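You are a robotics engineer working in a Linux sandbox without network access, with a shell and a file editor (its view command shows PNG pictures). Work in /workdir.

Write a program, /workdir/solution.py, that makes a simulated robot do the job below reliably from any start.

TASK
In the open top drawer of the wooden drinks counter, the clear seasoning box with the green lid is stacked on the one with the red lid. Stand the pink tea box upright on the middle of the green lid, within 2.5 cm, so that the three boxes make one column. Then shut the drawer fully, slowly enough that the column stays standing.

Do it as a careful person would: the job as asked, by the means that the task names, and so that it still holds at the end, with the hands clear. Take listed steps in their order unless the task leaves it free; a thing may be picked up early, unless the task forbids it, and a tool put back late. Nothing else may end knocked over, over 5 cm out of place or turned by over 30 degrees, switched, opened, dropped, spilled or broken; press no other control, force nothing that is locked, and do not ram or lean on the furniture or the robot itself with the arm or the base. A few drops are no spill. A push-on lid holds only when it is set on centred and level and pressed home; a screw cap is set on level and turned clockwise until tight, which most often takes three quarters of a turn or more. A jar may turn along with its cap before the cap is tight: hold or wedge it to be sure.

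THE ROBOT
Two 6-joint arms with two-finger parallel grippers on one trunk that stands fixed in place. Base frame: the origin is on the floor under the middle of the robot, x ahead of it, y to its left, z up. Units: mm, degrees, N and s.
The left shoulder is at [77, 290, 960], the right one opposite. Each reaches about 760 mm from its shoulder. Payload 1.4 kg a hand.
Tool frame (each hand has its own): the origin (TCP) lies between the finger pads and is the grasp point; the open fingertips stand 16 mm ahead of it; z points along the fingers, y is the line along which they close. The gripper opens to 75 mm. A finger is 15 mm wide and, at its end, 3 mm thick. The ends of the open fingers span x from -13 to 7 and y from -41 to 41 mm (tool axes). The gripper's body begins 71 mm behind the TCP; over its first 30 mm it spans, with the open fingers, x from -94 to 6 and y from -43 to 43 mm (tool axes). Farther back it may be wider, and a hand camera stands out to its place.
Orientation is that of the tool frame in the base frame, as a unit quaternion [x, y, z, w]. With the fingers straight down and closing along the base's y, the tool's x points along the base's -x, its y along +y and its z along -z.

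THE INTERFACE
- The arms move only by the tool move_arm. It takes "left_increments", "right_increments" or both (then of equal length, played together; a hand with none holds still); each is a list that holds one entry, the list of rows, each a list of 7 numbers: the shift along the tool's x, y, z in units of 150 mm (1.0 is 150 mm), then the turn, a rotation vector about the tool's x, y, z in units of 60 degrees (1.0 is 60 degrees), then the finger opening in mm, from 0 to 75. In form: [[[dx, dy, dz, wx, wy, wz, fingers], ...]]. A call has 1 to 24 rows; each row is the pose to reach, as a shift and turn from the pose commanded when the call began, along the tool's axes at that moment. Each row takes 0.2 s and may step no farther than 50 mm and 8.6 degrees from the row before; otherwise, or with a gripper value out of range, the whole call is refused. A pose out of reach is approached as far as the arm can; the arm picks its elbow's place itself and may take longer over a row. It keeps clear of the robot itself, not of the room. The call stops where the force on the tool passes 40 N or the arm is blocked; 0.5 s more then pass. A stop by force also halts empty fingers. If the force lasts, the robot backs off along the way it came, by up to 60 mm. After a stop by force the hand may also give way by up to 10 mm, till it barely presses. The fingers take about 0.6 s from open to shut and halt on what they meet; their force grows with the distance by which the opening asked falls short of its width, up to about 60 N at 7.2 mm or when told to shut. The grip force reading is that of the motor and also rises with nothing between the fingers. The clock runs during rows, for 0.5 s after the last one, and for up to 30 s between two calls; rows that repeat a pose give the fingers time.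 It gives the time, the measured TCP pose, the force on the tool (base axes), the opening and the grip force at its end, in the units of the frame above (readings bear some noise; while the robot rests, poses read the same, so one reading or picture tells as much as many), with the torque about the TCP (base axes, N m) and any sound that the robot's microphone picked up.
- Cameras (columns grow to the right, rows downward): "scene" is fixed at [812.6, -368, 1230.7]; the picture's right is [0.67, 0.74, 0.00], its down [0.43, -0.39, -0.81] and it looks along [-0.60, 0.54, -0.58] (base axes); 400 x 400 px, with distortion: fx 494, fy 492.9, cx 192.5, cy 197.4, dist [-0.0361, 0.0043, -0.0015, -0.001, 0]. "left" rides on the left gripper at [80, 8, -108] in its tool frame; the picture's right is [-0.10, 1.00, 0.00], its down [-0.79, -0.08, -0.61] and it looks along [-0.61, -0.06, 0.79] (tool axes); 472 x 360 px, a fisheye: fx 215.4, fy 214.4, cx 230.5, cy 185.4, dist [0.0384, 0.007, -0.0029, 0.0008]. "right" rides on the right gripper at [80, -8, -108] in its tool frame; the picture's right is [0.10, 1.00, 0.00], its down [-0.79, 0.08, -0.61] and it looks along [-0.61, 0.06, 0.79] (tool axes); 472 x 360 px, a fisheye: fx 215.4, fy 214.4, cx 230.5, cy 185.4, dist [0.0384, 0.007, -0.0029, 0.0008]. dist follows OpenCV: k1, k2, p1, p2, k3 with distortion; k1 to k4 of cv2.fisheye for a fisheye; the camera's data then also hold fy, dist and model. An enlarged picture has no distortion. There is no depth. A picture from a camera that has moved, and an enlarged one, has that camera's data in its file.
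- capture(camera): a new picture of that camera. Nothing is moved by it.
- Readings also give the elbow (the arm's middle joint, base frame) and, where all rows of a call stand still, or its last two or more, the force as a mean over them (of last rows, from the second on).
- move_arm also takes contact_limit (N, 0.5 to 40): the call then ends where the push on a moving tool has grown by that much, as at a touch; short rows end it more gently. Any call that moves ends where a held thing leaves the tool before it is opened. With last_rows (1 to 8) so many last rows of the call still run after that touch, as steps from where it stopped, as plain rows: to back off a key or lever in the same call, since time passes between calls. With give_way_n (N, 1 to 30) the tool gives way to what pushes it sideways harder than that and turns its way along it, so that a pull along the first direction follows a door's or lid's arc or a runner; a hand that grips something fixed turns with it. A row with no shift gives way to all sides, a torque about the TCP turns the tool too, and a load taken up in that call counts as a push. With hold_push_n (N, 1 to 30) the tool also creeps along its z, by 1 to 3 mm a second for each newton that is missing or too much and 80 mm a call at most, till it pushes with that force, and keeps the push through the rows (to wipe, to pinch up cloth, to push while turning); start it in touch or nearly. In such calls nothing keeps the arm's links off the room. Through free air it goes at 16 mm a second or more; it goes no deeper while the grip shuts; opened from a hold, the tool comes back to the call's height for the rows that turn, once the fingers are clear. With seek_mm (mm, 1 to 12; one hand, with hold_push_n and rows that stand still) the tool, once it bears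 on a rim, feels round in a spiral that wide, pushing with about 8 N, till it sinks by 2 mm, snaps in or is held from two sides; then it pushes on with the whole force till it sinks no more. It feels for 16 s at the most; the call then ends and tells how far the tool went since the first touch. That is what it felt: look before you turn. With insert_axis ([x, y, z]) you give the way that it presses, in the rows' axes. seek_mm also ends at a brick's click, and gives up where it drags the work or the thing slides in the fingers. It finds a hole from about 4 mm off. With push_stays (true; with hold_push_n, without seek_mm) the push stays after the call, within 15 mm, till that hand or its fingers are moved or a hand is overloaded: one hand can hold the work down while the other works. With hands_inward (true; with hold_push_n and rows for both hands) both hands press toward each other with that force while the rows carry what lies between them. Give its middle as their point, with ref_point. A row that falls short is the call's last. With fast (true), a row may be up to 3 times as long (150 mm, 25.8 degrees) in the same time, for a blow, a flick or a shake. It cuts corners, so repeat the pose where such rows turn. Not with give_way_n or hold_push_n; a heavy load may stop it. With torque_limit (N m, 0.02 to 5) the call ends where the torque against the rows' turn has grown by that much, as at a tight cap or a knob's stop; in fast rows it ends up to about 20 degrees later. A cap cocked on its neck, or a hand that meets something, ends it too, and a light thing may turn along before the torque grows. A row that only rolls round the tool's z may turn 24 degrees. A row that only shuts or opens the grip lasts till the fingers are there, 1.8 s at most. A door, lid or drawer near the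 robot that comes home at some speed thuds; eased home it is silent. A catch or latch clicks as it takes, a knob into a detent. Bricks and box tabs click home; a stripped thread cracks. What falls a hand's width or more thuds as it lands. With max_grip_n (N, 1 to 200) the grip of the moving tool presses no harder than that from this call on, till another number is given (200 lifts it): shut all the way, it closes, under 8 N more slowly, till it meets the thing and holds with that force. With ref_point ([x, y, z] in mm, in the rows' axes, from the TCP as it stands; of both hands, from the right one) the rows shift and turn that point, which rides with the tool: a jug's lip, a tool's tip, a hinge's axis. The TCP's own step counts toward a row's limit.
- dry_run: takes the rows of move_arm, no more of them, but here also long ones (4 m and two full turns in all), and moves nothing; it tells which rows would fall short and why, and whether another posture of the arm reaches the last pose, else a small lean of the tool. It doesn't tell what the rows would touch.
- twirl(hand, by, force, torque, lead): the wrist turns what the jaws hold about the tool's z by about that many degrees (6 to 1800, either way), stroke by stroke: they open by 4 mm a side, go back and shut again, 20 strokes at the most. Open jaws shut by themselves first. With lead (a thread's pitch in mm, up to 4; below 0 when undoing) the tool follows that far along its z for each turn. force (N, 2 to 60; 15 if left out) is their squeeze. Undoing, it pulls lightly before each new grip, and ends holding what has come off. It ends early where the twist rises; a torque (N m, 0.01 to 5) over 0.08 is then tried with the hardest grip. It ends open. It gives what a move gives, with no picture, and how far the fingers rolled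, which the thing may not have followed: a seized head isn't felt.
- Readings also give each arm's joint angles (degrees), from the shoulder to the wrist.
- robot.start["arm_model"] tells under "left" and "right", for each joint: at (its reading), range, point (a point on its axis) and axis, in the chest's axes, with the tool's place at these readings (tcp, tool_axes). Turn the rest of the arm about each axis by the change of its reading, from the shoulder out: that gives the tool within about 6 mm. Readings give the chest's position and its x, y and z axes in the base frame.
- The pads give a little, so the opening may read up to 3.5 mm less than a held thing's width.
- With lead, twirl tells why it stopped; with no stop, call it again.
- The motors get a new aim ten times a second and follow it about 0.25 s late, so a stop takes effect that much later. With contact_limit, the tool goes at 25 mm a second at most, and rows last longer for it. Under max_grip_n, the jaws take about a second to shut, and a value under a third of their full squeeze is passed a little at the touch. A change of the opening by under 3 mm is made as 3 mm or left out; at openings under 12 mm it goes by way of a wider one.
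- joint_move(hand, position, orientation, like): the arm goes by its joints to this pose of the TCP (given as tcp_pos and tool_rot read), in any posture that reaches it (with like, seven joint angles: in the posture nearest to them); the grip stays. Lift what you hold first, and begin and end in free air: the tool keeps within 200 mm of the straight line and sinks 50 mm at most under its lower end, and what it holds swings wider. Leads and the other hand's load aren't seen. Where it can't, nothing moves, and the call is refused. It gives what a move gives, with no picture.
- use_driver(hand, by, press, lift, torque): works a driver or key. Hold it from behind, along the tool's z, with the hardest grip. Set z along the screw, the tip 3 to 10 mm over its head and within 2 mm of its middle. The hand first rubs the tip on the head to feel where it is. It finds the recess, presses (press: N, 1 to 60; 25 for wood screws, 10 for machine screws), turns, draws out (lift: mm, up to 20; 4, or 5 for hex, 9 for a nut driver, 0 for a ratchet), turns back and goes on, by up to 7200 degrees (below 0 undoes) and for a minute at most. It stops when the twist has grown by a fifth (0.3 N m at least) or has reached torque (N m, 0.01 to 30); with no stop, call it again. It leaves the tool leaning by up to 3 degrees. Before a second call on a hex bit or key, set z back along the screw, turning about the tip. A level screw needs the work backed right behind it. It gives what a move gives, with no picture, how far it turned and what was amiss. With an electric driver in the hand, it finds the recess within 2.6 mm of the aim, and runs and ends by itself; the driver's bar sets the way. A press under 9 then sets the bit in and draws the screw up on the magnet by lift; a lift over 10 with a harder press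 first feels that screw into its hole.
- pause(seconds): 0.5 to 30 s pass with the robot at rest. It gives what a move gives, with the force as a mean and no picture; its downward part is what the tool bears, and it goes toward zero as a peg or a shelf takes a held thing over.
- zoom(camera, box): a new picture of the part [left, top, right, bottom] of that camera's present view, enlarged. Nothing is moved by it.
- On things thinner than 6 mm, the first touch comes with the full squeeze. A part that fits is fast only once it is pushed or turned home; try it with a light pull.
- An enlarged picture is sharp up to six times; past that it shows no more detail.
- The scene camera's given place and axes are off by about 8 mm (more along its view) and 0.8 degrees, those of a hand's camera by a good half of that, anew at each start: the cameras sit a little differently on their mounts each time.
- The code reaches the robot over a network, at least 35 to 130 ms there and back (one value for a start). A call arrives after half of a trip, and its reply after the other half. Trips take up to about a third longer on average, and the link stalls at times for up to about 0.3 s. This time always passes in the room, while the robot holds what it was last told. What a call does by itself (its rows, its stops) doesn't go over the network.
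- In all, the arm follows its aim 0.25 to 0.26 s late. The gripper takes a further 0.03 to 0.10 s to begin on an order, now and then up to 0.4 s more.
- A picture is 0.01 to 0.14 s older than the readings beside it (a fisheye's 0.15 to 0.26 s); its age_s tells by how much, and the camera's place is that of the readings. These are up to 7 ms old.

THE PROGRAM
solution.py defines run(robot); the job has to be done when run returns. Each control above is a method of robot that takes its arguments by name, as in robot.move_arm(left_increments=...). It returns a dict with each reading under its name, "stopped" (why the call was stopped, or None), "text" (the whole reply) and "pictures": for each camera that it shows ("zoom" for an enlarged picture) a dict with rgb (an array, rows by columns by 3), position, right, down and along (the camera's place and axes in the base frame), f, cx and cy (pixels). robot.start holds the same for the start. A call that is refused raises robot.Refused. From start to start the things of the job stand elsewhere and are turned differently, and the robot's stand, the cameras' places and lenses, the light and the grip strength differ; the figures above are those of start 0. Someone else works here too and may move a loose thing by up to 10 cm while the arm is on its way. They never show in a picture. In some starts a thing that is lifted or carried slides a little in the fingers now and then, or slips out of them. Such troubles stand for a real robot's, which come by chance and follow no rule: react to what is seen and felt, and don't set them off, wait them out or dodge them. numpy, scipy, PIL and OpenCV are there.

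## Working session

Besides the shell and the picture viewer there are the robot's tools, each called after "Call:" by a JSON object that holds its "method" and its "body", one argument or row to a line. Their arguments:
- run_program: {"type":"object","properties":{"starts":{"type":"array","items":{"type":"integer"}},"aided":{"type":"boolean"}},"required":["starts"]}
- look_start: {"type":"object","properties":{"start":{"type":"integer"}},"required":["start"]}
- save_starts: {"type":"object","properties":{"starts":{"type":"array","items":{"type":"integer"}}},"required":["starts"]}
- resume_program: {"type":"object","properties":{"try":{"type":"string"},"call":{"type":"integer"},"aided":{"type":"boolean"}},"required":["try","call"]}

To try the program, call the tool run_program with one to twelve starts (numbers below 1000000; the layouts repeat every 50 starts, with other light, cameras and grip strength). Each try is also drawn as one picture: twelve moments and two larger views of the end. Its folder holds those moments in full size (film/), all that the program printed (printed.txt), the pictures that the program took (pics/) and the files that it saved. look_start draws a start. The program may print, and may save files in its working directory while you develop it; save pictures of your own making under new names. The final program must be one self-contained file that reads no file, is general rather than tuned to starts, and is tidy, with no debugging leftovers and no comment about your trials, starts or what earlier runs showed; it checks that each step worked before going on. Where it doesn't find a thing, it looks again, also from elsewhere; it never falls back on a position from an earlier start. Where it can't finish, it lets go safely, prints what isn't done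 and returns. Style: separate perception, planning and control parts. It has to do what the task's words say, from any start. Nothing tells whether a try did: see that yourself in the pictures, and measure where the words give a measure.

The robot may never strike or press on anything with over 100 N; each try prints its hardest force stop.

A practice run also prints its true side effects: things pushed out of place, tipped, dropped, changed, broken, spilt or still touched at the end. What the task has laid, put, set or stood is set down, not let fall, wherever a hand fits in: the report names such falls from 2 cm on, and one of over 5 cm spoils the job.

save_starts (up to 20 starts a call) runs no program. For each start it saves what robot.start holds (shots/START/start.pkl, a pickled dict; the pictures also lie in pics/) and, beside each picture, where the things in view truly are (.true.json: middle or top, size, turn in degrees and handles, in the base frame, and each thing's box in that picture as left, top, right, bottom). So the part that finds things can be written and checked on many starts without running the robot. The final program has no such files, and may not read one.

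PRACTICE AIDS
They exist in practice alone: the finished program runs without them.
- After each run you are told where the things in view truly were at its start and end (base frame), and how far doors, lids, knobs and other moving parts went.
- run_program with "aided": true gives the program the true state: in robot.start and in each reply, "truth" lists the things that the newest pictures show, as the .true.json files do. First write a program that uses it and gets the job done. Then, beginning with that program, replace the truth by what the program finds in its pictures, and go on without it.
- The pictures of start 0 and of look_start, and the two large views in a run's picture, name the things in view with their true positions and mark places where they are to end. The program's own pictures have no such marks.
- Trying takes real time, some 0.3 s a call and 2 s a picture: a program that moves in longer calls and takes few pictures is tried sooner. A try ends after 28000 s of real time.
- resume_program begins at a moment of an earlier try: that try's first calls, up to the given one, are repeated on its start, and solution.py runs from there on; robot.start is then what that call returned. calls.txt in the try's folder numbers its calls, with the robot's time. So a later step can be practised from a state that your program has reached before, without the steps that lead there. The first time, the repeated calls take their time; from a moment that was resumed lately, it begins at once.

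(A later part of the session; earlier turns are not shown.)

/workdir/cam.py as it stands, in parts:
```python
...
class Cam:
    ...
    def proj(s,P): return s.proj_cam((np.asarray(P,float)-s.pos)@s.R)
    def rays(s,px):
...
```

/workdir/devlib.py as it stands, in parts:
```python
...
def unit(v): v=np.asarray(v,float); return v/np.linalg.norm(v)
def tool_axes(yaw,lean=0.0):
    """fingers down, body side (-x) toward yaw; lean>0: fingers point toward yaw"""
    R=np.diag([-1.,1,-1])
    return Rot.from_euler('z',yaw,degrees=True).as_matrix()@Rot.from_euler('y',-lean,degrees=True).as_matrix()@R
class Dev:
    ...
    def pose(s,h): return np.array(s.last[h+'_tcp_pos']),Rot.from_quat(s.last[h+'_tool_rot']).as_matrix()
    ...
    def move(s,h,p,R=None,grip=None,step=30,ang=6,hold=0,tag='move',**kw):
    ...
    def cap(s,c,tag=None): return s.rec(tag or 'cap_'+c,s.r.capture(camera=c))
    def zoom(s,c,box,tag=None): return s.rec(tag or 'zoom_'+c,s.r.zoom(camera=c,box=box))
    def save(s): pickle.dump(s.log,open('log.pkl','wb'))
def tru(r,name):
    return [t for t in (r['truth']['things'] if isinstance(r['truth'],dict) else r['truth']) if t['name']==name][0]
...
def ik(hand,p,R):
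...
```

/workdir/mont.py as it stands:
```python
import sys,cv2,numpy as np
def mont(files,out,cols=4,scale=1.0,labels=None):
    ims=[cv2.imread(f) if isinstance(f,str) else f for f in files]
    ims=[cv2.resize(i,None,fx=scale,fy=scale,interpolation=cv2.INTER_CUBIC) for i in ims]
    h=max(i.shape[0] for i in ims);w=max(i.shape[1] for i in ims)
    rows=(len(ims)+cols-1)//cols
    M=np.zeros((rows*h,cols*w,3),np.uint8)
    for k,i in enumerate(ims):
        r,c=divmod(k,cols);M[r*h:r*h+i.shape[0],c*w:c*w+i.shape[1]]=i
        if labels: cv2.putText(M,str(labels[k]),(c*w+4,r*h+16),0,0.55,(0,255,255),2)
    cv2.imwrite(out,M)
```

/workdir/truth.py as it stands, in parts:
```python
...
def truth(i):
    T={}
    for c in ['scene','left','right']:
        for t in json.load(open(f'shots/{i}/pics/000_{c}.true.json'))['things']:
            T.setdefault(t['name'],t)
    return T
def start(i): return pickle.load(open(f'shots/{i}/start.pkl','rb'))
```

```bash
cd /workdir; cat > hm.py <<'E'
from cam import *;from mont import mont
import pickle
L=pickle.load(open('runs/004_start25/log.pkl','rb'))
# boxes in tool frame
B=[((-13,7),(-42,42),(-15,16)),((-40,7),(-50,50),(-35,-15)),((-96,7),(-60,60),(-72,-35)),((-85,0),(-45,45),(-100,-72)),((-74,-14),(-30,30),(-200,-100)),((65,95),(-25,10),(-125,-92))]
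ims=[]
last=None
for t,r in L:
    if 'right_tcp_pos' in r:last=r
    if t.startswith('zoom'):
        c=Cam(r['pictures']['zoom']);p=np.array(last['right_tcp_pos']);R=Rot.from_quat(last['right_tool_rot']).as_matrix()
        s=640/c.rgb.shape[0];im=cv2.resize(((c.rgb[...,::-1]/255.)**.6*255).astype(np.uint8),None,fx=s,fy=s,interpolation=cv2.INTER_CUBIC)
        for b in B:
            V=np.array([[x,y,z] for x in b[0] for y in b[1] for z in b[2]]);px=((c.proj(V@R.T+p)+.5)*s).astype(int)
            for i in range(8):
                for k in(1,2,4):
                    if not i&k:cv2.line(im,tuple(map(int,px[i])),tuple(map(int,px[i|k])),(0,255,255),1)
        ims.append(im)
mont([ims[i] for i in (0,1,3,4,5,6)],'v/a.png',3)
E
python3 hm.py
```

```text
(no output)
```

View /workdir/v/a.png

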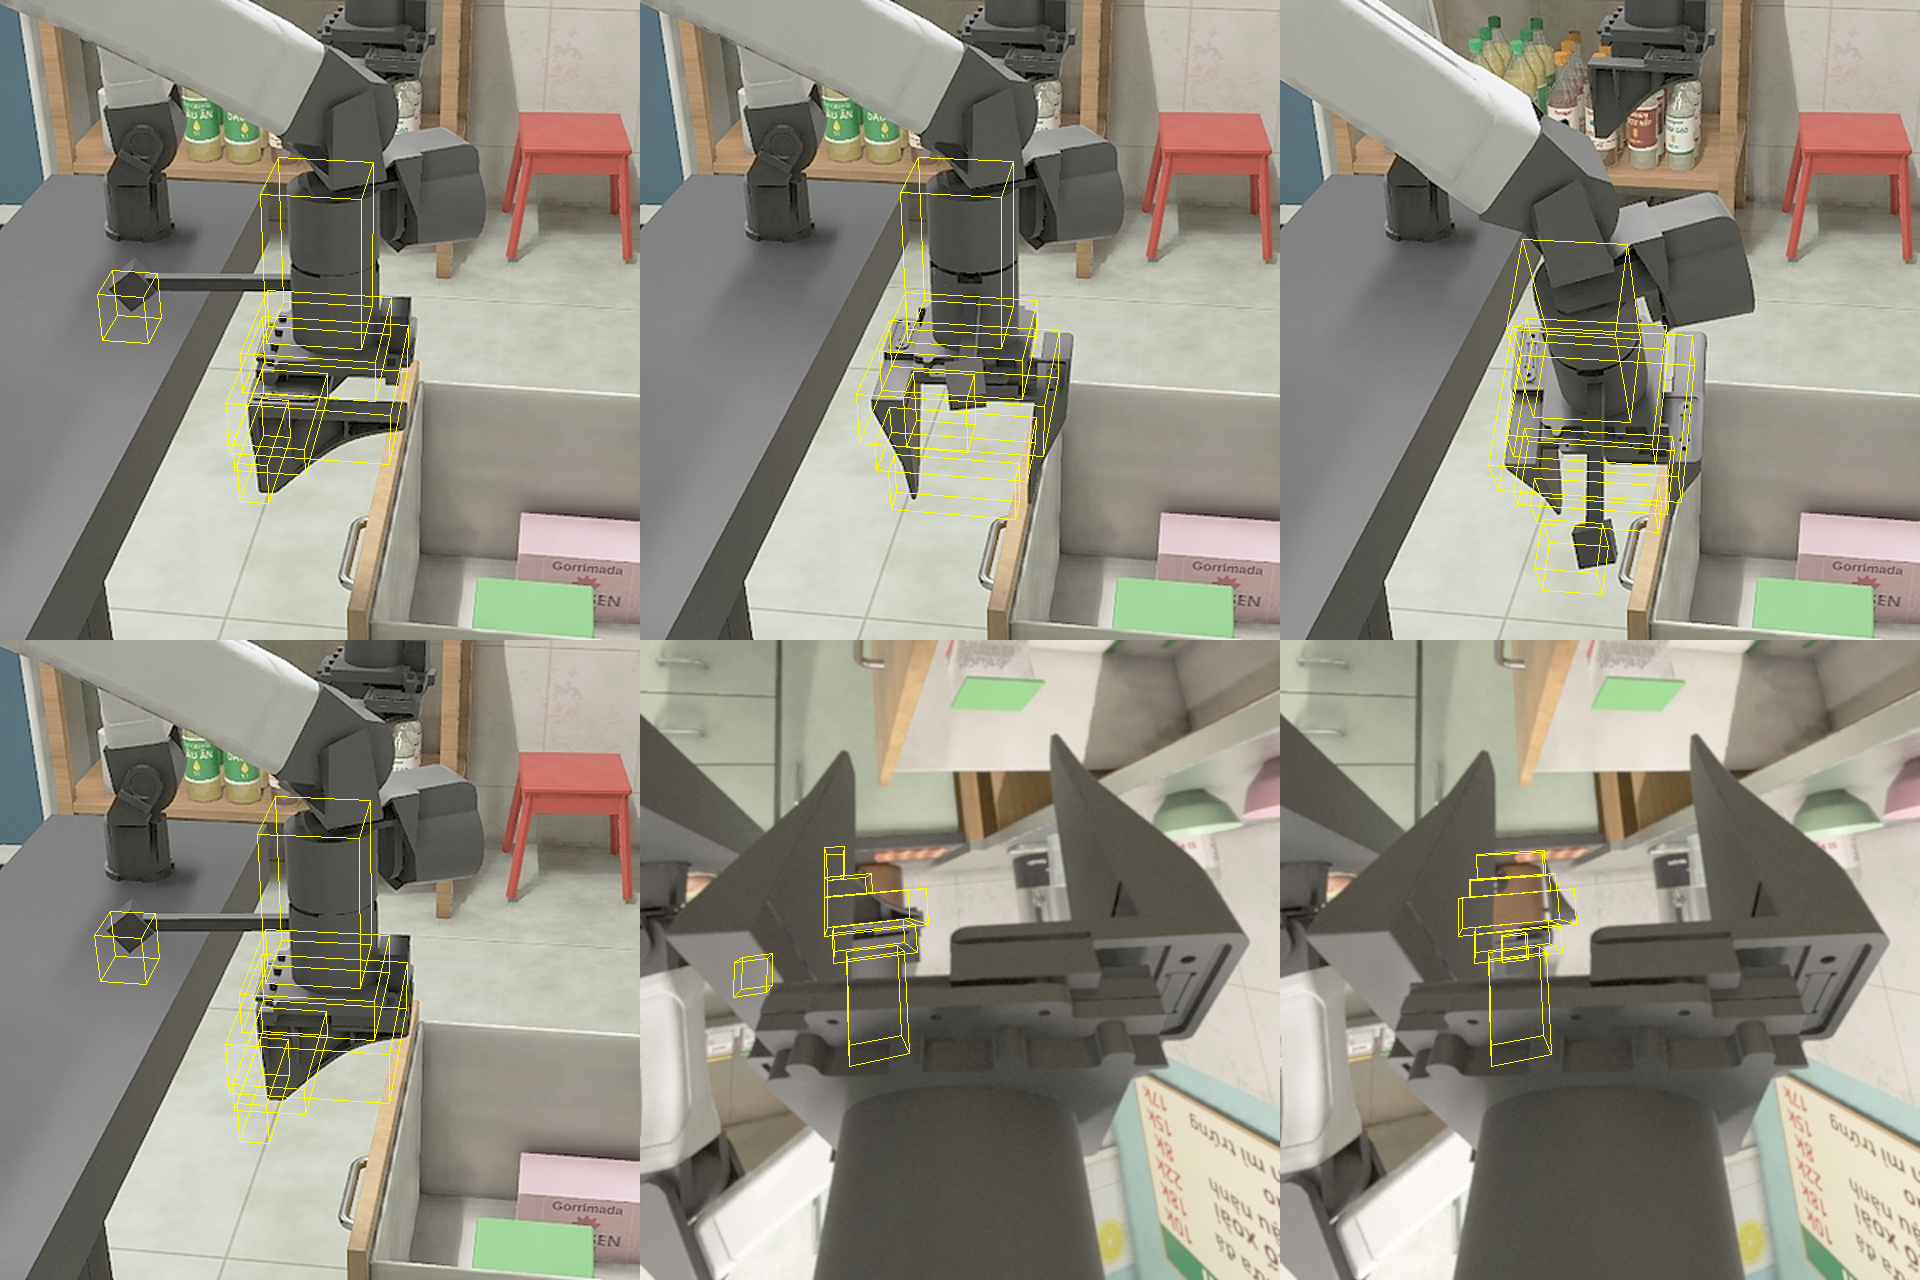

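```bash
cd /workdir; cat devlib.py > solution.py; cat >> solution.py <<'E'
def run(robot):
    D=Dev(robot)
    try:
        tea=np.array(tru(robot.start,'lotus tea box')['centre']);dr=tru(robot.start,'top drawer of the drinks counter')
        u=-unit(dr['axis']);v=np.array([-u[1],u[0],0]);H=np.array(dr['handles'][0]);yaw=np.degrees(np.arctan2(u[1],u[0]))
        W=lambda a,b,z:np.array([*(H+a*u+b*v)[:2],z])
        D.move('right',[250,-330,960]);D.cap('scene')
        def go(h,a,b,z,lean,zoom=True,**kw):
            R=tool_axes(yaw,lean);print(ik(h,W(a,b,z),R))
            D.move(h,W(a,b,z),R,hold=2,**kw);D.cap(h)
            if zoom:D.zoom(h,[116,0,356,240])
        go('left',190,160,900,0)
        go('left',190,150,830,0)
        go('left',200,60,830,15)
        go('left',190,60,760,0)
        go('left',190,60,700,0)
        go('left',190,150,700,0,contact_limit=6)
        D.cap('scene')
        p,R=D.pose('left');D.move('left',p-25*v,grip=0,hold=3);D.cap('left')
        p,R=D.pose('left');D.move('left',p+80*v,contact_limit=6);D.cap('left');D.zoom('left',[116,0,356,240]);D.cap('scene')
        p,R=D.pose('left');D.move('left',p-40*v)
        go('left',190,80,900,0,grip=75)
        D.move('left',[250,330,960],tool_axes(0))
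        go('right',100,-40,900,20)
        go('right',190,20,840,30)
        go('right',200,40,760,20)
    finally: D.save()
E
```

```text
(no output)
```

Call:
{"method": "run_program", "body": {
  "starts": [2],
  "aided": true
}}

```text
start 2: the program ran to its end; ended at 30 s after 41 calls; force stops 0; side effects: none; picture: runs/005_start2/film.png
truly, at the start (base frame, mm): lotus tea box middle [358.0, 62.0, 611.0], turned -135.0 degrees; lid of the sugar box middle [526.0, -68.0, 714.0], turned to -0.0 degrees (shut 0.0, open 110.0); top drawer of the drinks counter middle [514.0, 26.0, 647.0], slid to 300.0 (shut 0.0, open 391.0); bowl of soybeans middle [460.0, 361.0, 868.0], turned 135.0 degrees; sugar box middle [523.0, -71.0, 678.0], turned 135.0 degrees; lid of the salt box middle [526.0, -68.0, 642.0], turned to -0.0 degrees (shut 0.0, open 110.0); juice jug middle [326.0, 454.0, 898.0], turned -135.0 degrees; dessert bowl middle [660.0, 307.0, 866.0], turned 135.0 degrees; salt box middle [523.0, -71.0, 606.0], turned 135.0 degrees; dessert bowl middle [756.0, 211.0, 866.0], turned 135.0 degrees; dessert spoon middle [572.0, 163.0, 575.0], turned 135.0 degrees; dessert spoon middle [605.0, 201.0, 575.0], turned 135.0 degrees; takeaway cup middle [792.0, 14.0, 890.0], turned 135.0 degrees; dessert spoon middle [627.0, 45.0, 575.0], turned 135.0 degrees
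truly, at the end (base frame, mm): lotus tea box middle [358.0, 62.0, 611.0], turned -135.0 degrees; lid of the sugar box middle [526.0, -68.0, 714.0], turned to -0.0 degrees (shut 0.0, open 110.0); top drawer of the drinks counter middle [514.0, 26.0, 647.0], slid to 300.0 (shut 0.0, open 391.0); sugar box middle [523.0, -71.0, 678.0], turned 135.0 degrees; lid of the salt box middle [526.0, -68.0, 642.0], turned to -0.0 degrees (shut 0.0, open 110.0); juice jug middle [326.0, 454.0, 898.0], turned -135.0 degrees; salt box middle [523.0, -71.0, 606.0], turned 135.0 degrees; dessert spoon middle [627.0, 45.0, 575.0], turned 135.0 degrees; bowl of soybeans middle [460.0, 361.0, 868.0], turned 135.0 degrees; dessert spoon middle [572.0, 163.0, 575.0], turned 135.0 degrees; dessert spoon middle [605.0, 201.0, 575.0], turned 135.0 degrees; dessert spoon middle [712.0, 94.0, 575.0], turned 135.0 degrees; dessert spoon middle [643.0, 234.0, 575.0], turned 135.0 degrees; takeaway cup middle [792.0, 14.0, 890.0], turned 135.0 degrees; dessert spoon middle [761.0, 180.0, 575.0], turned 135.0 degrees; takeaway cup middle [859.0, -53.0, 890.0], turned 135.0 degrees
truly, parts that move: lid of the sugar box turns from 0 (shut) to 110 (open) degrees: -0 at the start, -0 to -0 on the way, -0 at the end; top drawer of the drinks counter slides from 0 (shut) to 391 (open) mm: 300 at the start, 300 to 300 on the way, 300 at the end; lid of the salt box turns from 0 (shut) to 110 (open) degrees: -0 at the start, -0 to -0 on the way, -0 at the end; motor switch of the cane press turns from -12 (shut) to 12 (open) degrees: -12 at the start, -12 to -12 on the way, -12 at the end
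 []
move left t 15.9 cmd [419.8  90.4 709.8] err [ 56.  -55.7  -0.3] [-0.4 -0.9 -0.1] F [-2.2, 0.2, 0.8] gap 0.0 40.5 stop stopped in row 1 (left hand): the force on the tool changed by as much as was asked; the commanded pose now lies on the row's line, as far along as the tool got pics []
t: 15.9
left_tcp_pos: [475.8, 34.7, 709.5]
left_tool_rot: [-0.383, 0.924, -0.007, 0.008]
left_wrist_force: [-2.2, 0.2, 0.8]
left_ft_torque: [0.01, 0.0, 0.01]
left_finger_gap: 0.0
left_grasp_force: 40.5
left_joint angles: [27.7, 69.9, 0.0, 57.3, 51.5, 90.1, 72.7]
left_elbow: [296.9, 175.0, 1051.0]
right_tcp_pos: [251.7, -330.3, 958.1]
right_tool_rot: [0.001, 1.0, 0.001, 0.0]
right_wrist_force: [-0.1, 0.4, -0.4]
right_ft_torque: [0.01, -0.02, -0.01]
right_finger_gap: 75.0
right_grasp_force: 0.0
right_joint angles: [-7.4, -7.3, 0.0, 116.4, 70.9, 89.9, -7.3]
right_elbow: [46.2, -298.0, 1222.0]
left joints allow a turn about the tool's z of: [200.0, -40.0]
chest position: [-0.1, 0.0, 960.0]
chest axes: [[1.0, 0.0, 0.0], [0.0, 1.0, 0.0], [0.0, 0.0, 1.0]]
stopped in row 1 (left hand): the force on the tool changed by as much as was asked; the commanded pose now lies on the row's line, as far along as the tool got
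move left t 17.3 cmd [504.1   6.4 709.5] err [-2.1  3.1  0.3] [ 0.1  0.3 -0.1] F [0.7, 0.4, -0.1] gap 0.0 41.1 stop None pics []
(array([26.56742726, 44.83652044, 60.51555142, 74.64792814, 90.        ,
       71.56742726]), np.float64(13.352071861316176))
move left t 19.7 cmd [438.8  63.9 900. ] err [-1.  -2.8 -7.9] [0.1 0.1 0.3] F [4.5, -2.0, -0.3] gap 75.0 0.0 stop None pics []
move left t 22.8 cmd [250. 330. 960.] err [-0.   1.5 -5.3] [-0.1 -0.6  0.2] F [4.0, 0.3, 0.7] gap 75.0 0.0 stop None pics []
(array([ 27.72531694,  33.5679104 ,  79.05170706,  48.21536936,
        84.17076623, -16.28974706]), np.float64(39.78463064381545))
move right t 26.1 cmd [460.  -84.6 900. ] err [ 0.4 -3.6 -3.5] [-0.4 -0.1 -0.7] F [-5.2, -1.9, -0.5] gap 75.0 0.1 stop None pics []
(array([36.64627472, 45.36895913, 75.75560182, 29.1393694 , 85.83425084,
       -7.24734031]), np.float64(36.82215209175203))
move right t 28.2 cmd [481.2  21.5 840. ] err [ 0.7 -3.3 -2.2] [-0.2  0.3  0.4] F [-3.9, -5.1, -0.5] gap 75.0 0.1 stop None pics []
(array([39.44855094, 63.63402101, 57.7670499 , 38.68534542, 88.10391595,
       -5.21856299]), np.float64(18.771113062044577))
move right t 30.0 cmd [474.1  42.7 760. ] err [ 4.4 -2.6  2. ] [ 0.3 -0.2 -0.1] F [-4.0, -3.9, 1.2] gap 75.0 0.0 stop None pics []
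```

```bash
cd /workdir; grep '^move' runs/005_start2/printed.txt | cut -c1-200; ls runs/005_start2/pics/*.png | xargs -n1 basename | tr '\n' ' '; python3 -c "
from mont import mont
import glob
f=sorted(glob.glob('runs/005_start2/pics/*_zoom.png'))
mont(f[:2]+f[3:4]+f[5:7]+f[-1:],'v/a.png',3,1.25,[x[-12:] for x in f[:2]+f[3:4]+f[5:7]+f[-1:]])
"
```

```text
move right t 2.0 cmd [ 250. -330.  960.] err [ 2.  -0.2 -1.6] [-0.3 -0.  -0. ] F [4.6, -0.1, 2.2] gap 75.0 0.0 stop None pics []
move left t 4.7 cmd [382.2 120.5 900. ] err [ 0.1 -1.2  0.9] [ 0.   0.3 -0.4] F [2.5, -1.0, 0.0] gap 75.0 0.1 stop None pics []
move left t 6.5 cmd [389.3 113.4 830. ] err [1.8 0.4 4.9] [-0.3 -0.7 -0.1] F [0.0, 0.3, 1.4] gap 75.0 0.0 stop None pics []
move left t 8.5 cmd [460.   56.8 830. ] err [0.3 2.8 2.8] [-0.9 -0.2 -0. ] F [-4.4, 3.6, 0.0] gap 75.0 0.0 stop None pics []
move left t 10.3 cmd [452.9  49.8 760. ] err [-0.   0.2  4.8] [ 0.1 -0.2  0.2] F [-4.8, 2.5, 1.4] gap 75.0 0.1 stop None pics []
move left t 11.9 cmd [452.9  49.8 700. ] err [2.  0.6 4.6] [-0.2 -0.4  0. ] F [-0.6, 0.4, 1.3] gap 75.0 0.0 stop None pics []
move left t 13.1 cmd [389.3 113.4 700. ] err [ 63.  -60.2   0.1] [-0.  -0.3  0.1] F [-1.1, 0.1, -0.1] gap 75.0 0.0 stop stopped in row 1 (left hand): the force on the tool changed by as much as was as
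move left t 14.8 cmd [470.   35.5 700.1] err [ 6.4 -1.7  9.7] [-0.5 -1.2 -0.1] F [-4.1, 2.3, 2.1] gap 0.0 41.4 stop None pics []
move left t 15.9 cmd [419.8  90.4 709.8] err [ 56.  -55.7  -0.3] [-0.4 -0.9 -0.1] F [-2.2, 0.2, 0.8] gap 0.0 40.5 stop stopped in row 1 (left hand): the force on the tool changed by as much as was ask
move left t 17.3 cmd [504.1   6.4 709.5] err [-2.1  3.1  0.3] [ 0.1  0.3 -0.1] F [0.7, 0.4, -0.1] gap 0.0 41.1 stop None pics []
move left t 19.7 cmd [438.8  63.9 900. ] err [-1.  -2.8 -7.9] [0.1 0.1 0.3] F [4.5, -2.0, -0.3] gap 75.0 0.0 stop None pics []
move left t 22.8 cmd [250. 330. 960.] err [-0.   1.5 -5.3] [-0.1 -0.6  0.2] F [4.0, 0.3, 0.7] gap 75.0 0.0 stop None pics []
move right t 26.1 cmd [460.  -84.6 900. ] err [ 0.4 -3.6 -3.5] [-0.4 -0.1 -0.7] F [-5.2, -1.9, -0.5] gap 75.0 0.1 stop None pics []
move right t 28.2 cmd [481.2  21.5 840. ] err [ 0.7 -3.3 -2.2] [-0.2  0.3  0.4] F [-3.9, -5.1, -0.5] gap 75.0 0.1 stop None pics []
move right t 30.0 cmd [474.1  42.7 760. ] err [ 4.4 -2.6  2. ] [ 0.3 -0.2 -0.1] F [-4.0, -3.9, 1.2] gap 75.0 0.0 stop None pics []
000_left.png 000_right.png 000_scene.png 002_scene.png 004_left.png 005_zoom.png 007_left.png 008_zoom.png 011_left.png 012_zoom.png 014_left.png 015_zoom.png 017_left.png 018_zoom.png 020_left.png 021_zoom.png 022_scene.png 024_left.png 026_left.png 027_zoom.png 028_scene.png 031_left.png 032_zoom.png 036_right.png 037_zoom.png 040_right.png 041_zoom.png 043_right.png 044_zoom.png 
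```

View /workdir/v/a.png

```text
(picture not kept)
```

```bash
cd /workdir; ls; python3 -c "
from mont import mont
d='runs/005_start2/pics/'
mont([d+x+'.png' for x in ['011_left','014_left','036_right','040_right']],'v/a.png',2,2)
"
```

```text
b1.py
cam.py
devlib.py
hm.py
kin.py
mont.py
pics
runs
shots
solution.py
start0
truth.py
v
```

View /workdir/v/a.png

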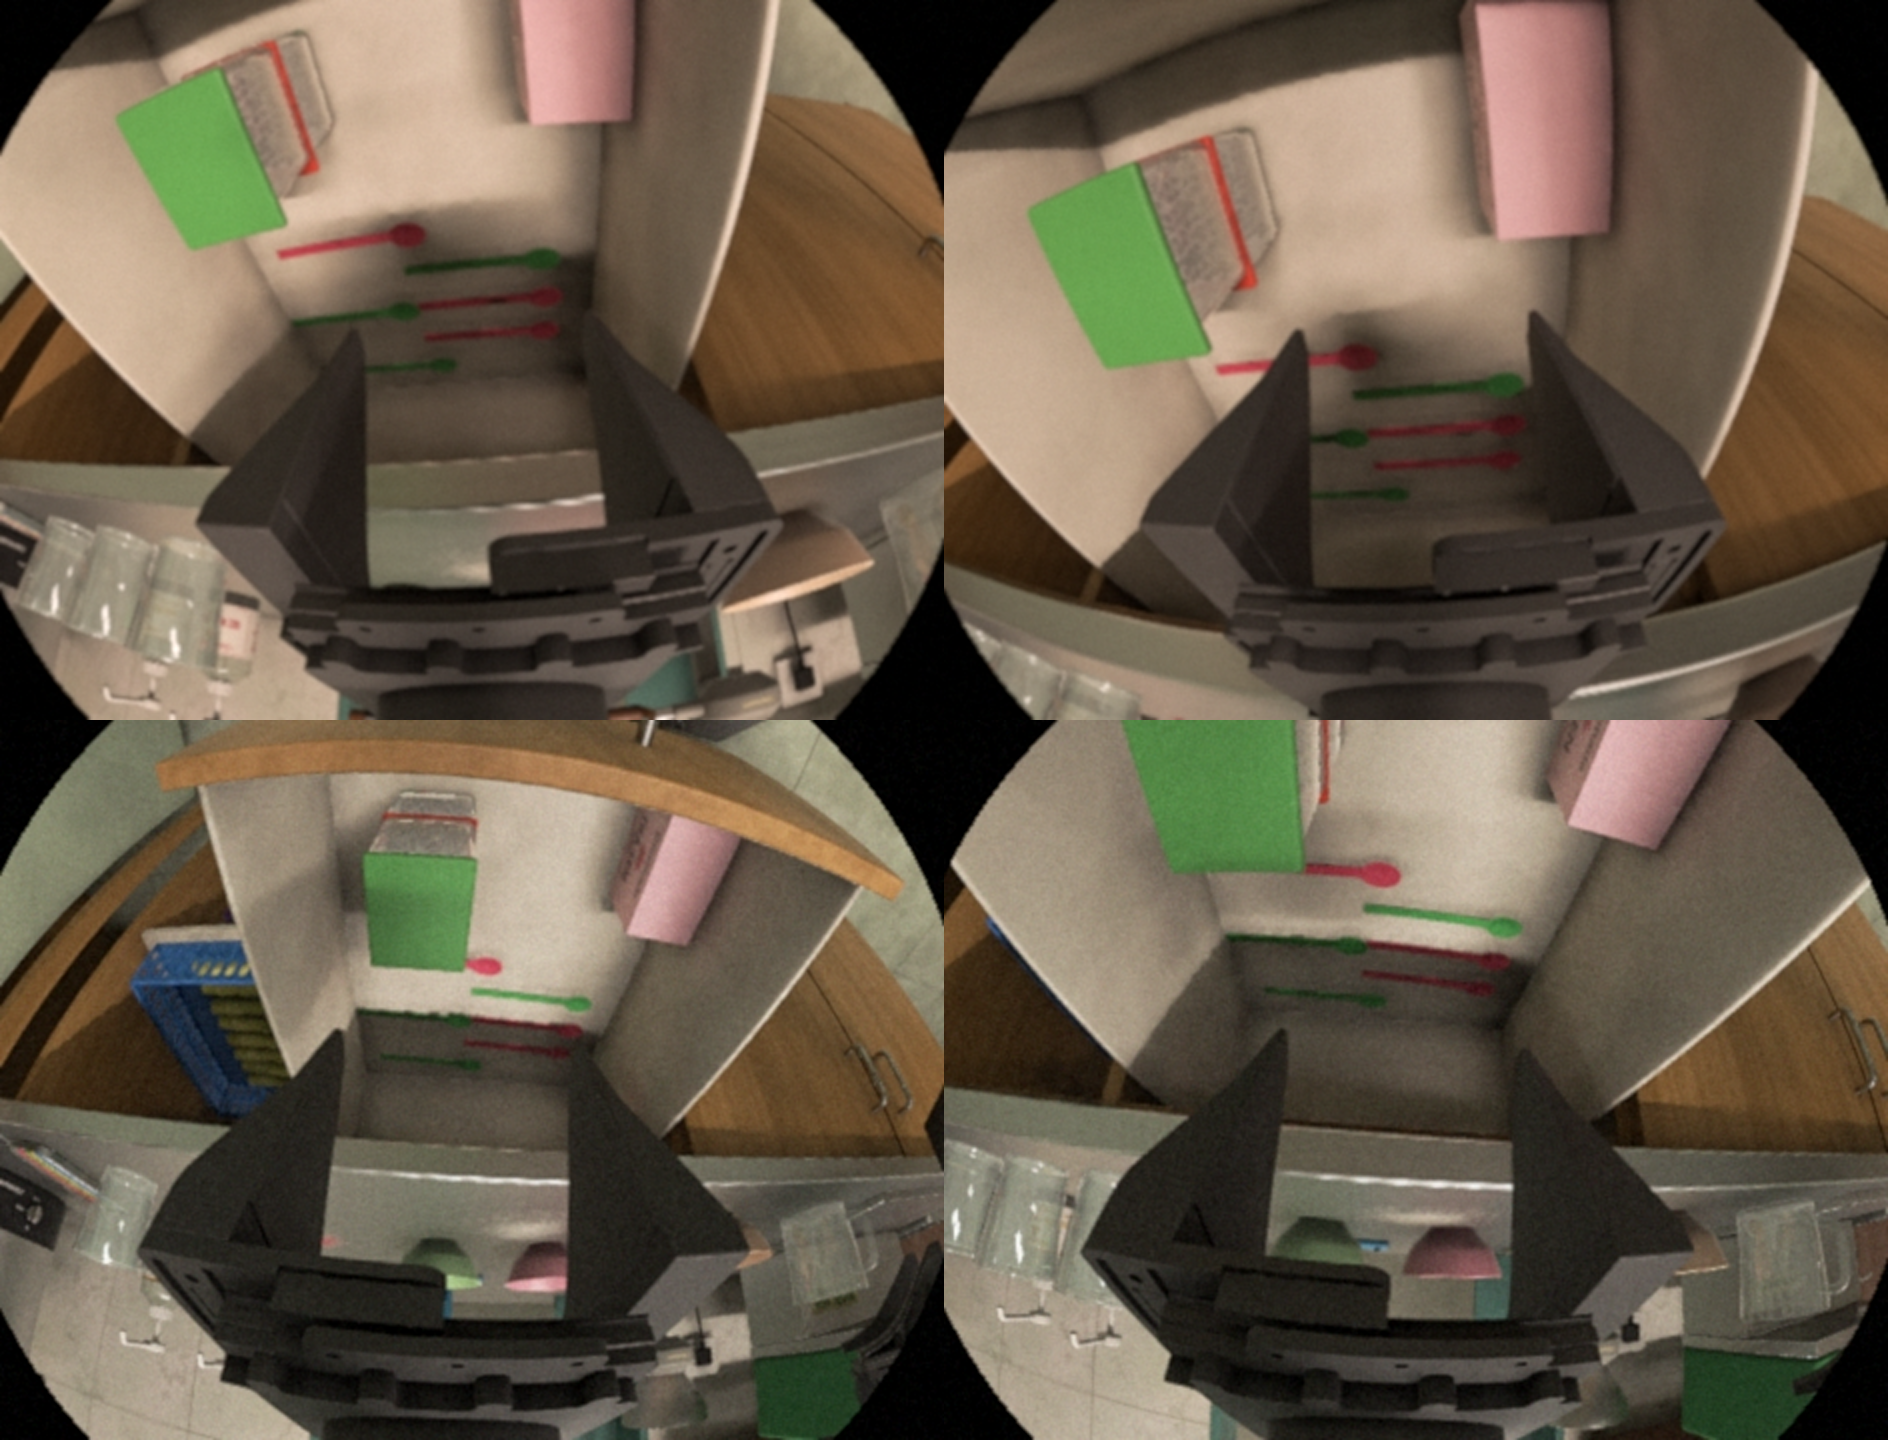

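```bash
cd /workdir; cat > b2.py <<'E'
from cam import *;from truth import *
import pickle,json
from scipy.optimize import least_squares
np.set_printoptions(suppress=True,precision=1,linewidth=150)
def frame(i):
    d=truth(i)['top drawer of the drinks counter'];u=-np.array(d['axis']);u/=np.linalg.norm(u);v=np.array([-u[1],u[0],0]);H=np.array([*d['handles'][0][:2],0])
    return H,np.array([u,v,[0,0,1]]).T
def load(f):
    p=json.load(open(f+'.json'));p['rgb']=cv2.imread(f+'.png')[...,::-1];return Cam(p)
d='runs/005_start2/pics/'
H,R=frame(2);tc=(np.array(truth(2)['lotus tea box']['centre'])-H)@R
X0=dict(u0=28,u1=43,w=182,z1=790,wl=175,wr=-175,zb=773,il=171,ir=-171,ui=48,uc=300,zc=805,a=113,b=207,l0=-110,l1=-40,lz=717)
def model(x):
    g=lambda k:x[list(X0).index(k)]
    P=dict(FLo=[g('u0'),g('w'),g('z1')],FLi=[g('u1'),g('w'),g('z1')],FRo=[g('u0'),-g('w'),g('z1')],FRi=[g('u1'),-g('w'),g('z1')],
     Lmm=[g('a'),g('l0'),g('lz')],Lmp=[g('a'),g('l1'),g('lz')],Lpp=[g('b'),g('l1'),g('lz')],Lpm=[g('b'),g('l0'),g('lz')])
    for n,su,sv in[('mm',-1,-1),('mp',-1,1),('pp',1,1),('pm',1,-1)]:
        P['T'+n]=[tc[0]+65*su,tc[1]+32.5*sv,649];P['B'+n]=[tc[0]+65*su,tc[1]+32.5*sv,574]
    U,V=[1,0,0],[0,1,0]
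    Ln=dict(WL=([0,g('wl'),g('zb')],U),WR=([0,g('wr'),g('zb')],U),JL=([0,g('il'),574],U),JR=([0,g('ir'),574],U),JF=([g('ui'),0,574],V),CL=([g('uc'),0,g('zc')],V),CT=([g('uc'),0,840],V))
    return P,Ln
obs=[('011_left',2,(0,0),dict(Tpm=(533,125),Tpp=(632,121),Lmm=(117,121),Lmp=(219,67),Lpp=(283,222),Lpm=(192,250)),dict(WL=[(776,20),(745,200),(690,365)],WR=[(10,245),(100,355),(160,420)],JL=[(601,150),(597,240)],JR=[(160,60),(262,265)],CL=[(60,463),(200,466),(400,462),(560,453),(850,412)],CT=[(400,513),(580,499)])),
('014_left',2,(944,0),dict(Tpm=(1499,239),Tpp=(1610,232),Tmm=(1476,3),Lmm=(1029,212),Lmp=(1133,166),Lpp=(1205,353),Lpm=(1106,368)),dict(WL=[(1812,80),(1780,270),(1715,455)],WR=[(950,410),(1020,495),(1095,565)],JL=[(1572,260),(1568,320)],JR=[(1098,140),(1200,390)],JF=[(1090,93),(1300,28)])),
('036_right',2,(0,720),dict(FRo=(156,764),FRi=(162,789),FLo=(903,883),FLi=(896,900),Lmm=(364,855),Lmp=(477,859),Lpp=(464,971),Lpm=(370,965),Tpm=(626,936),Tpp=(688,945)),dict(WL=[(850,895),(760,1030),(680,1118)],WR=[(203,795),(245,950),(288,1060)],JL=[(630,970),(605,1020)],JR=[(330,800),(348,950)],CL=[(50,1104),(200,1123),(450,1143),(700,1155),(880,1155)],CT=[(350,1170),(550,1181),(800,1187)])),
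('040_right',2,(944,720),dict(Lpm=(1172,871),Lpp=(1302,871),Tpm=(1564,820),Tpp=(1655,848)),dict(WL=[(1860,890),(1750,1005),(1625,1100)],WR=[(955,865),(1040,985),(1120,1065)],JL=[(1590,880),(1530,985)],CL=[(980,1095),(1300,1128),(1480,1138),(1700,1152)],CT=[(1300,1180),(1480,1187),(1800,1188)])),
('015_zoom',1.25,(1180,0),dict(Tmm=(1533,54),Tmp=(1698,17),Tpp=(1647,346),Tpm=(1540,360),Bmm=(1516,100),Lpp=(1281,457)),dict(JL=[(1606,370),(1601,430)])),
('005_zoom',1.25,(0,0),dict(Tmm=(195,154),Tpm=(233,328),Lpp=(63,384)),dict(WL=[(275,20),(297,270),(325,490)],CL=[(250,529),(550,504)],CT=[(250,554),(550,535)])),
('008_zoom',1.25,(590,0),dict(Tmm=(781,126),Tpm=(828,340),Lpp=(622,408)),dict(WL=[(903,20),(917,300),(932,560)])),
]
C=[load(d+o[0]) for o in obs];n=len(X0);x0=np.array(list(X0.values()),float)
def res(p):
    P,Ln=model(p[:n]);r=[(p[:n]-x0)/50]
    for k,(f,sc,off,o,l) in enumerate(obs):
        c=C[k];dd=p[n+6*k:n+6+6*k];dR=Rot.from_rotvec(dd[3:],degrees=True).as_matrix();pos=c.pos+dd[:3]
        for nme,px in o.items():
            ray=dR@c.rays((np.array(px)-off+.5)/sc-.5)[0];q=R@P[nme]+H-pos
            r.append(np.cross(ray/np.linalg.norm(ray),q/np.linalg.norm(q))*c.f[0])
        for nme,px in l.items():
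            ray=c.rays((np.array(px)-off+.5)/sc-.5)@dR.T;nn=np.cross(R@Ln[nme][0]+H-pos,R@Ln[nme][1])
            r.append(ray@nn/np.linalg.norm(nn)/np.linalg.norm(ray,axis=1)*c.f[0])
        r.append(dd/[15,15,15,4,4,4])
    return np.concatenate(r)
s=least_squares(res,np.r_[x0,np.zeros(6*len(obs))],loss='soft_l1')
sd=np.sqrt(np.diag(np.linalg.inv(s.jac.T@s.jac)))
print({k:(float(round(v,1)),float(round(e,1))) for k,v,e in zip(X0,s.x,sd)},tc);print(s.x[n:].reshape(-1,6));print(np.abs(s.fun).max(),s.fun.std())
E
python3 b2.py
```

```text
{'u0': (28.0, 2.2), 'u1': (39.4, 2.2), 'w': (183.7, 7.4), 'z1': (796.1, 6.8), 'wl': (173.5, 1.5), 'wr': (-175.3, 3.6), 'zb': (778.0, 1.7), 'il': (169.4, 1.2), 'ir': (-172.8, 2.3), 'ui': (51.9, 3.4), 'uc': (311.8, 3.7), 'zc': (810.7, 1.1), 'a': (113.0, 1.2), 'b': (203.1, 1.7), 'l0': (-110.2, 3.0), 'l1': (-41.9, 1.9), 'lz': (721.4, 2.5)} [131.5 135.8 611. ]
[[ 3.2  5.5  5.1 -2.   1.2 -3.1]
 [ 1.3  3.9  4.8 -2.2  0.6 -3.2]
 [ 8.9  2.8  2.4 -1.1  1.5 -0. ]
 [11.3  2.9  1.4 -1.8  2.  -0.1]
 [ 0.4  5.6  3.7 -2.4  0.1 -3.5]
 [-6.1  4.3  6.5 -2.2 -0.9 -2.9]
 [-8.9  2.9  6.5 -1.7 -1.6 -2.7]]
4.016134177231894 0.7564977739923671
```

```bash
cd /workdir; cat > f1.py <<'E'
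from cam import *;from truth import *
from mont import mont
np.set_printoptions(suppress=True,precision=2,linewidth=150)
ims=[]
for h in ['left','right']:
    acc=[];tips=[]
    for i in range(30):
        S=start(i);c=Cam(S['pictures'][h]);p=np.array(S[h+'_tcp_pos']);R=Rot.from_quat(S[h+'_tool_rot']).as_matrix()
        c.pos=(c.pos-p)@R;c.R=R.T@c.R
        if i<4:print(h,c.pos,c.R.ravel(),c.f,c.c,c.k,c.rgb.shape)
        y,z=np.meshgrid(np.arange(-80,80,.2),np.arange(40,-110,-.2))
        px=c.proj(np.stack([np.full(y.shape,6.),y,z],-1)).astype(np.float32)
        im=cv2.remap(np.ascontiguousarray(c.rgb[...,::-1]),px[...,0],px[...,1],cv2.INTER_CUBIC);acc.append(im)
    for im in [np.median(acc,0).astype(np.uint8),acc[1]]:
        im=((im/255.)**.7*255).astype(np.uint8)
        for k in range(-80,80,10):cv2.line(im,((k+80)*5,0),((k+80)*5,749),(0,255,255) if k else (0,0,255),1);cv2.putText(im,str(k),((k+80)*5+2,12),0,.4,(0,0,255))
        for k in range(40,-110,-10):cv2.line(im,(0,(40-k)*5),(799,(40-k)*5),(0,255,255) if k else (0,0,255),1);cv2.putText(im,str(k),(2,(40-k)*5-2),0,.4,(0,0,255))
        ims.append(im)
mont(ims,'v/a.png',2)
E
python3 f1.py
```

```text
left [  80.4     7.32 -107.88] [-0.1  -0.79 -0.61  1.   -0.08 -0.06  0.   -0.61  0.79] [215.4 214.4] [230.5 185.4] [ 0.04  0.01 -0.    0.  ] (360, 472, 3)
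left [  79.17    8.17 -107.94] [-0.1  -0.79 -0.61  1.   -0.08 -0.06 -0.   -0.61  0.79] [215.4 214.4] [230.5 185.4] [ 0.04  0.01 -0.    0.  ] (360, 472, 3)
left [  79.08    7.43 -108.03] [-0.09 -0.79 -0.61  1.   -0.07 -0.06 -0.   -0.61  0.79] [215.4 214.4] [230.5 185.4] [ 0.04  0.01 -0.    0.  ] (360, 472, 3)
left [  79.35    7.16 -108.02] [-0.1  -0.79 -0.61  1.   -0.08 -0.06 -0.   -0.61  0.79] [215.4 214.4] [230.5 185.4] [ 0.04  0.01 -0.    0.  ] (360, 472, 3)
right [  79.22   -8.55 -108.  ] [ 0.1  -0.79 -0.61  1.    0.08  0.06  0.   -0.61  0.79] [215.4 214.4] [230.5 185.4] [ 0.04  0.01 -0.    0.  ] (360, 472, 3)
right [  80.33   -7.17 -108.1 ] [ 0.1  -0.79 -0.61  1.    0.08  0.06 -0.   -0.61  0.79] [215.4 214.4] [230.5 185.4] [ 0.04  0.01 -0.    0.  ] (360, 472, 3)
right [  79.78   -7.34 -108.22] [ 0.1  -0.79 -0.61  0.99  0.08  0.06 -0.   -0.61  0.79] [215.4 214.4] [230.5 185.4] [ 0.04  0.01 -0.    0.  ] (360, 472, 3)
right [  79.28   -7.13 -108.42] [ 0.1  -0.79 -0.61  1.    0.08  0.06  0.   -0.61  0.79] [215.4 214.4] [230.5 185.4] [ 0.04  0.01 -0.    0.  ] (360, 472, 3)
```

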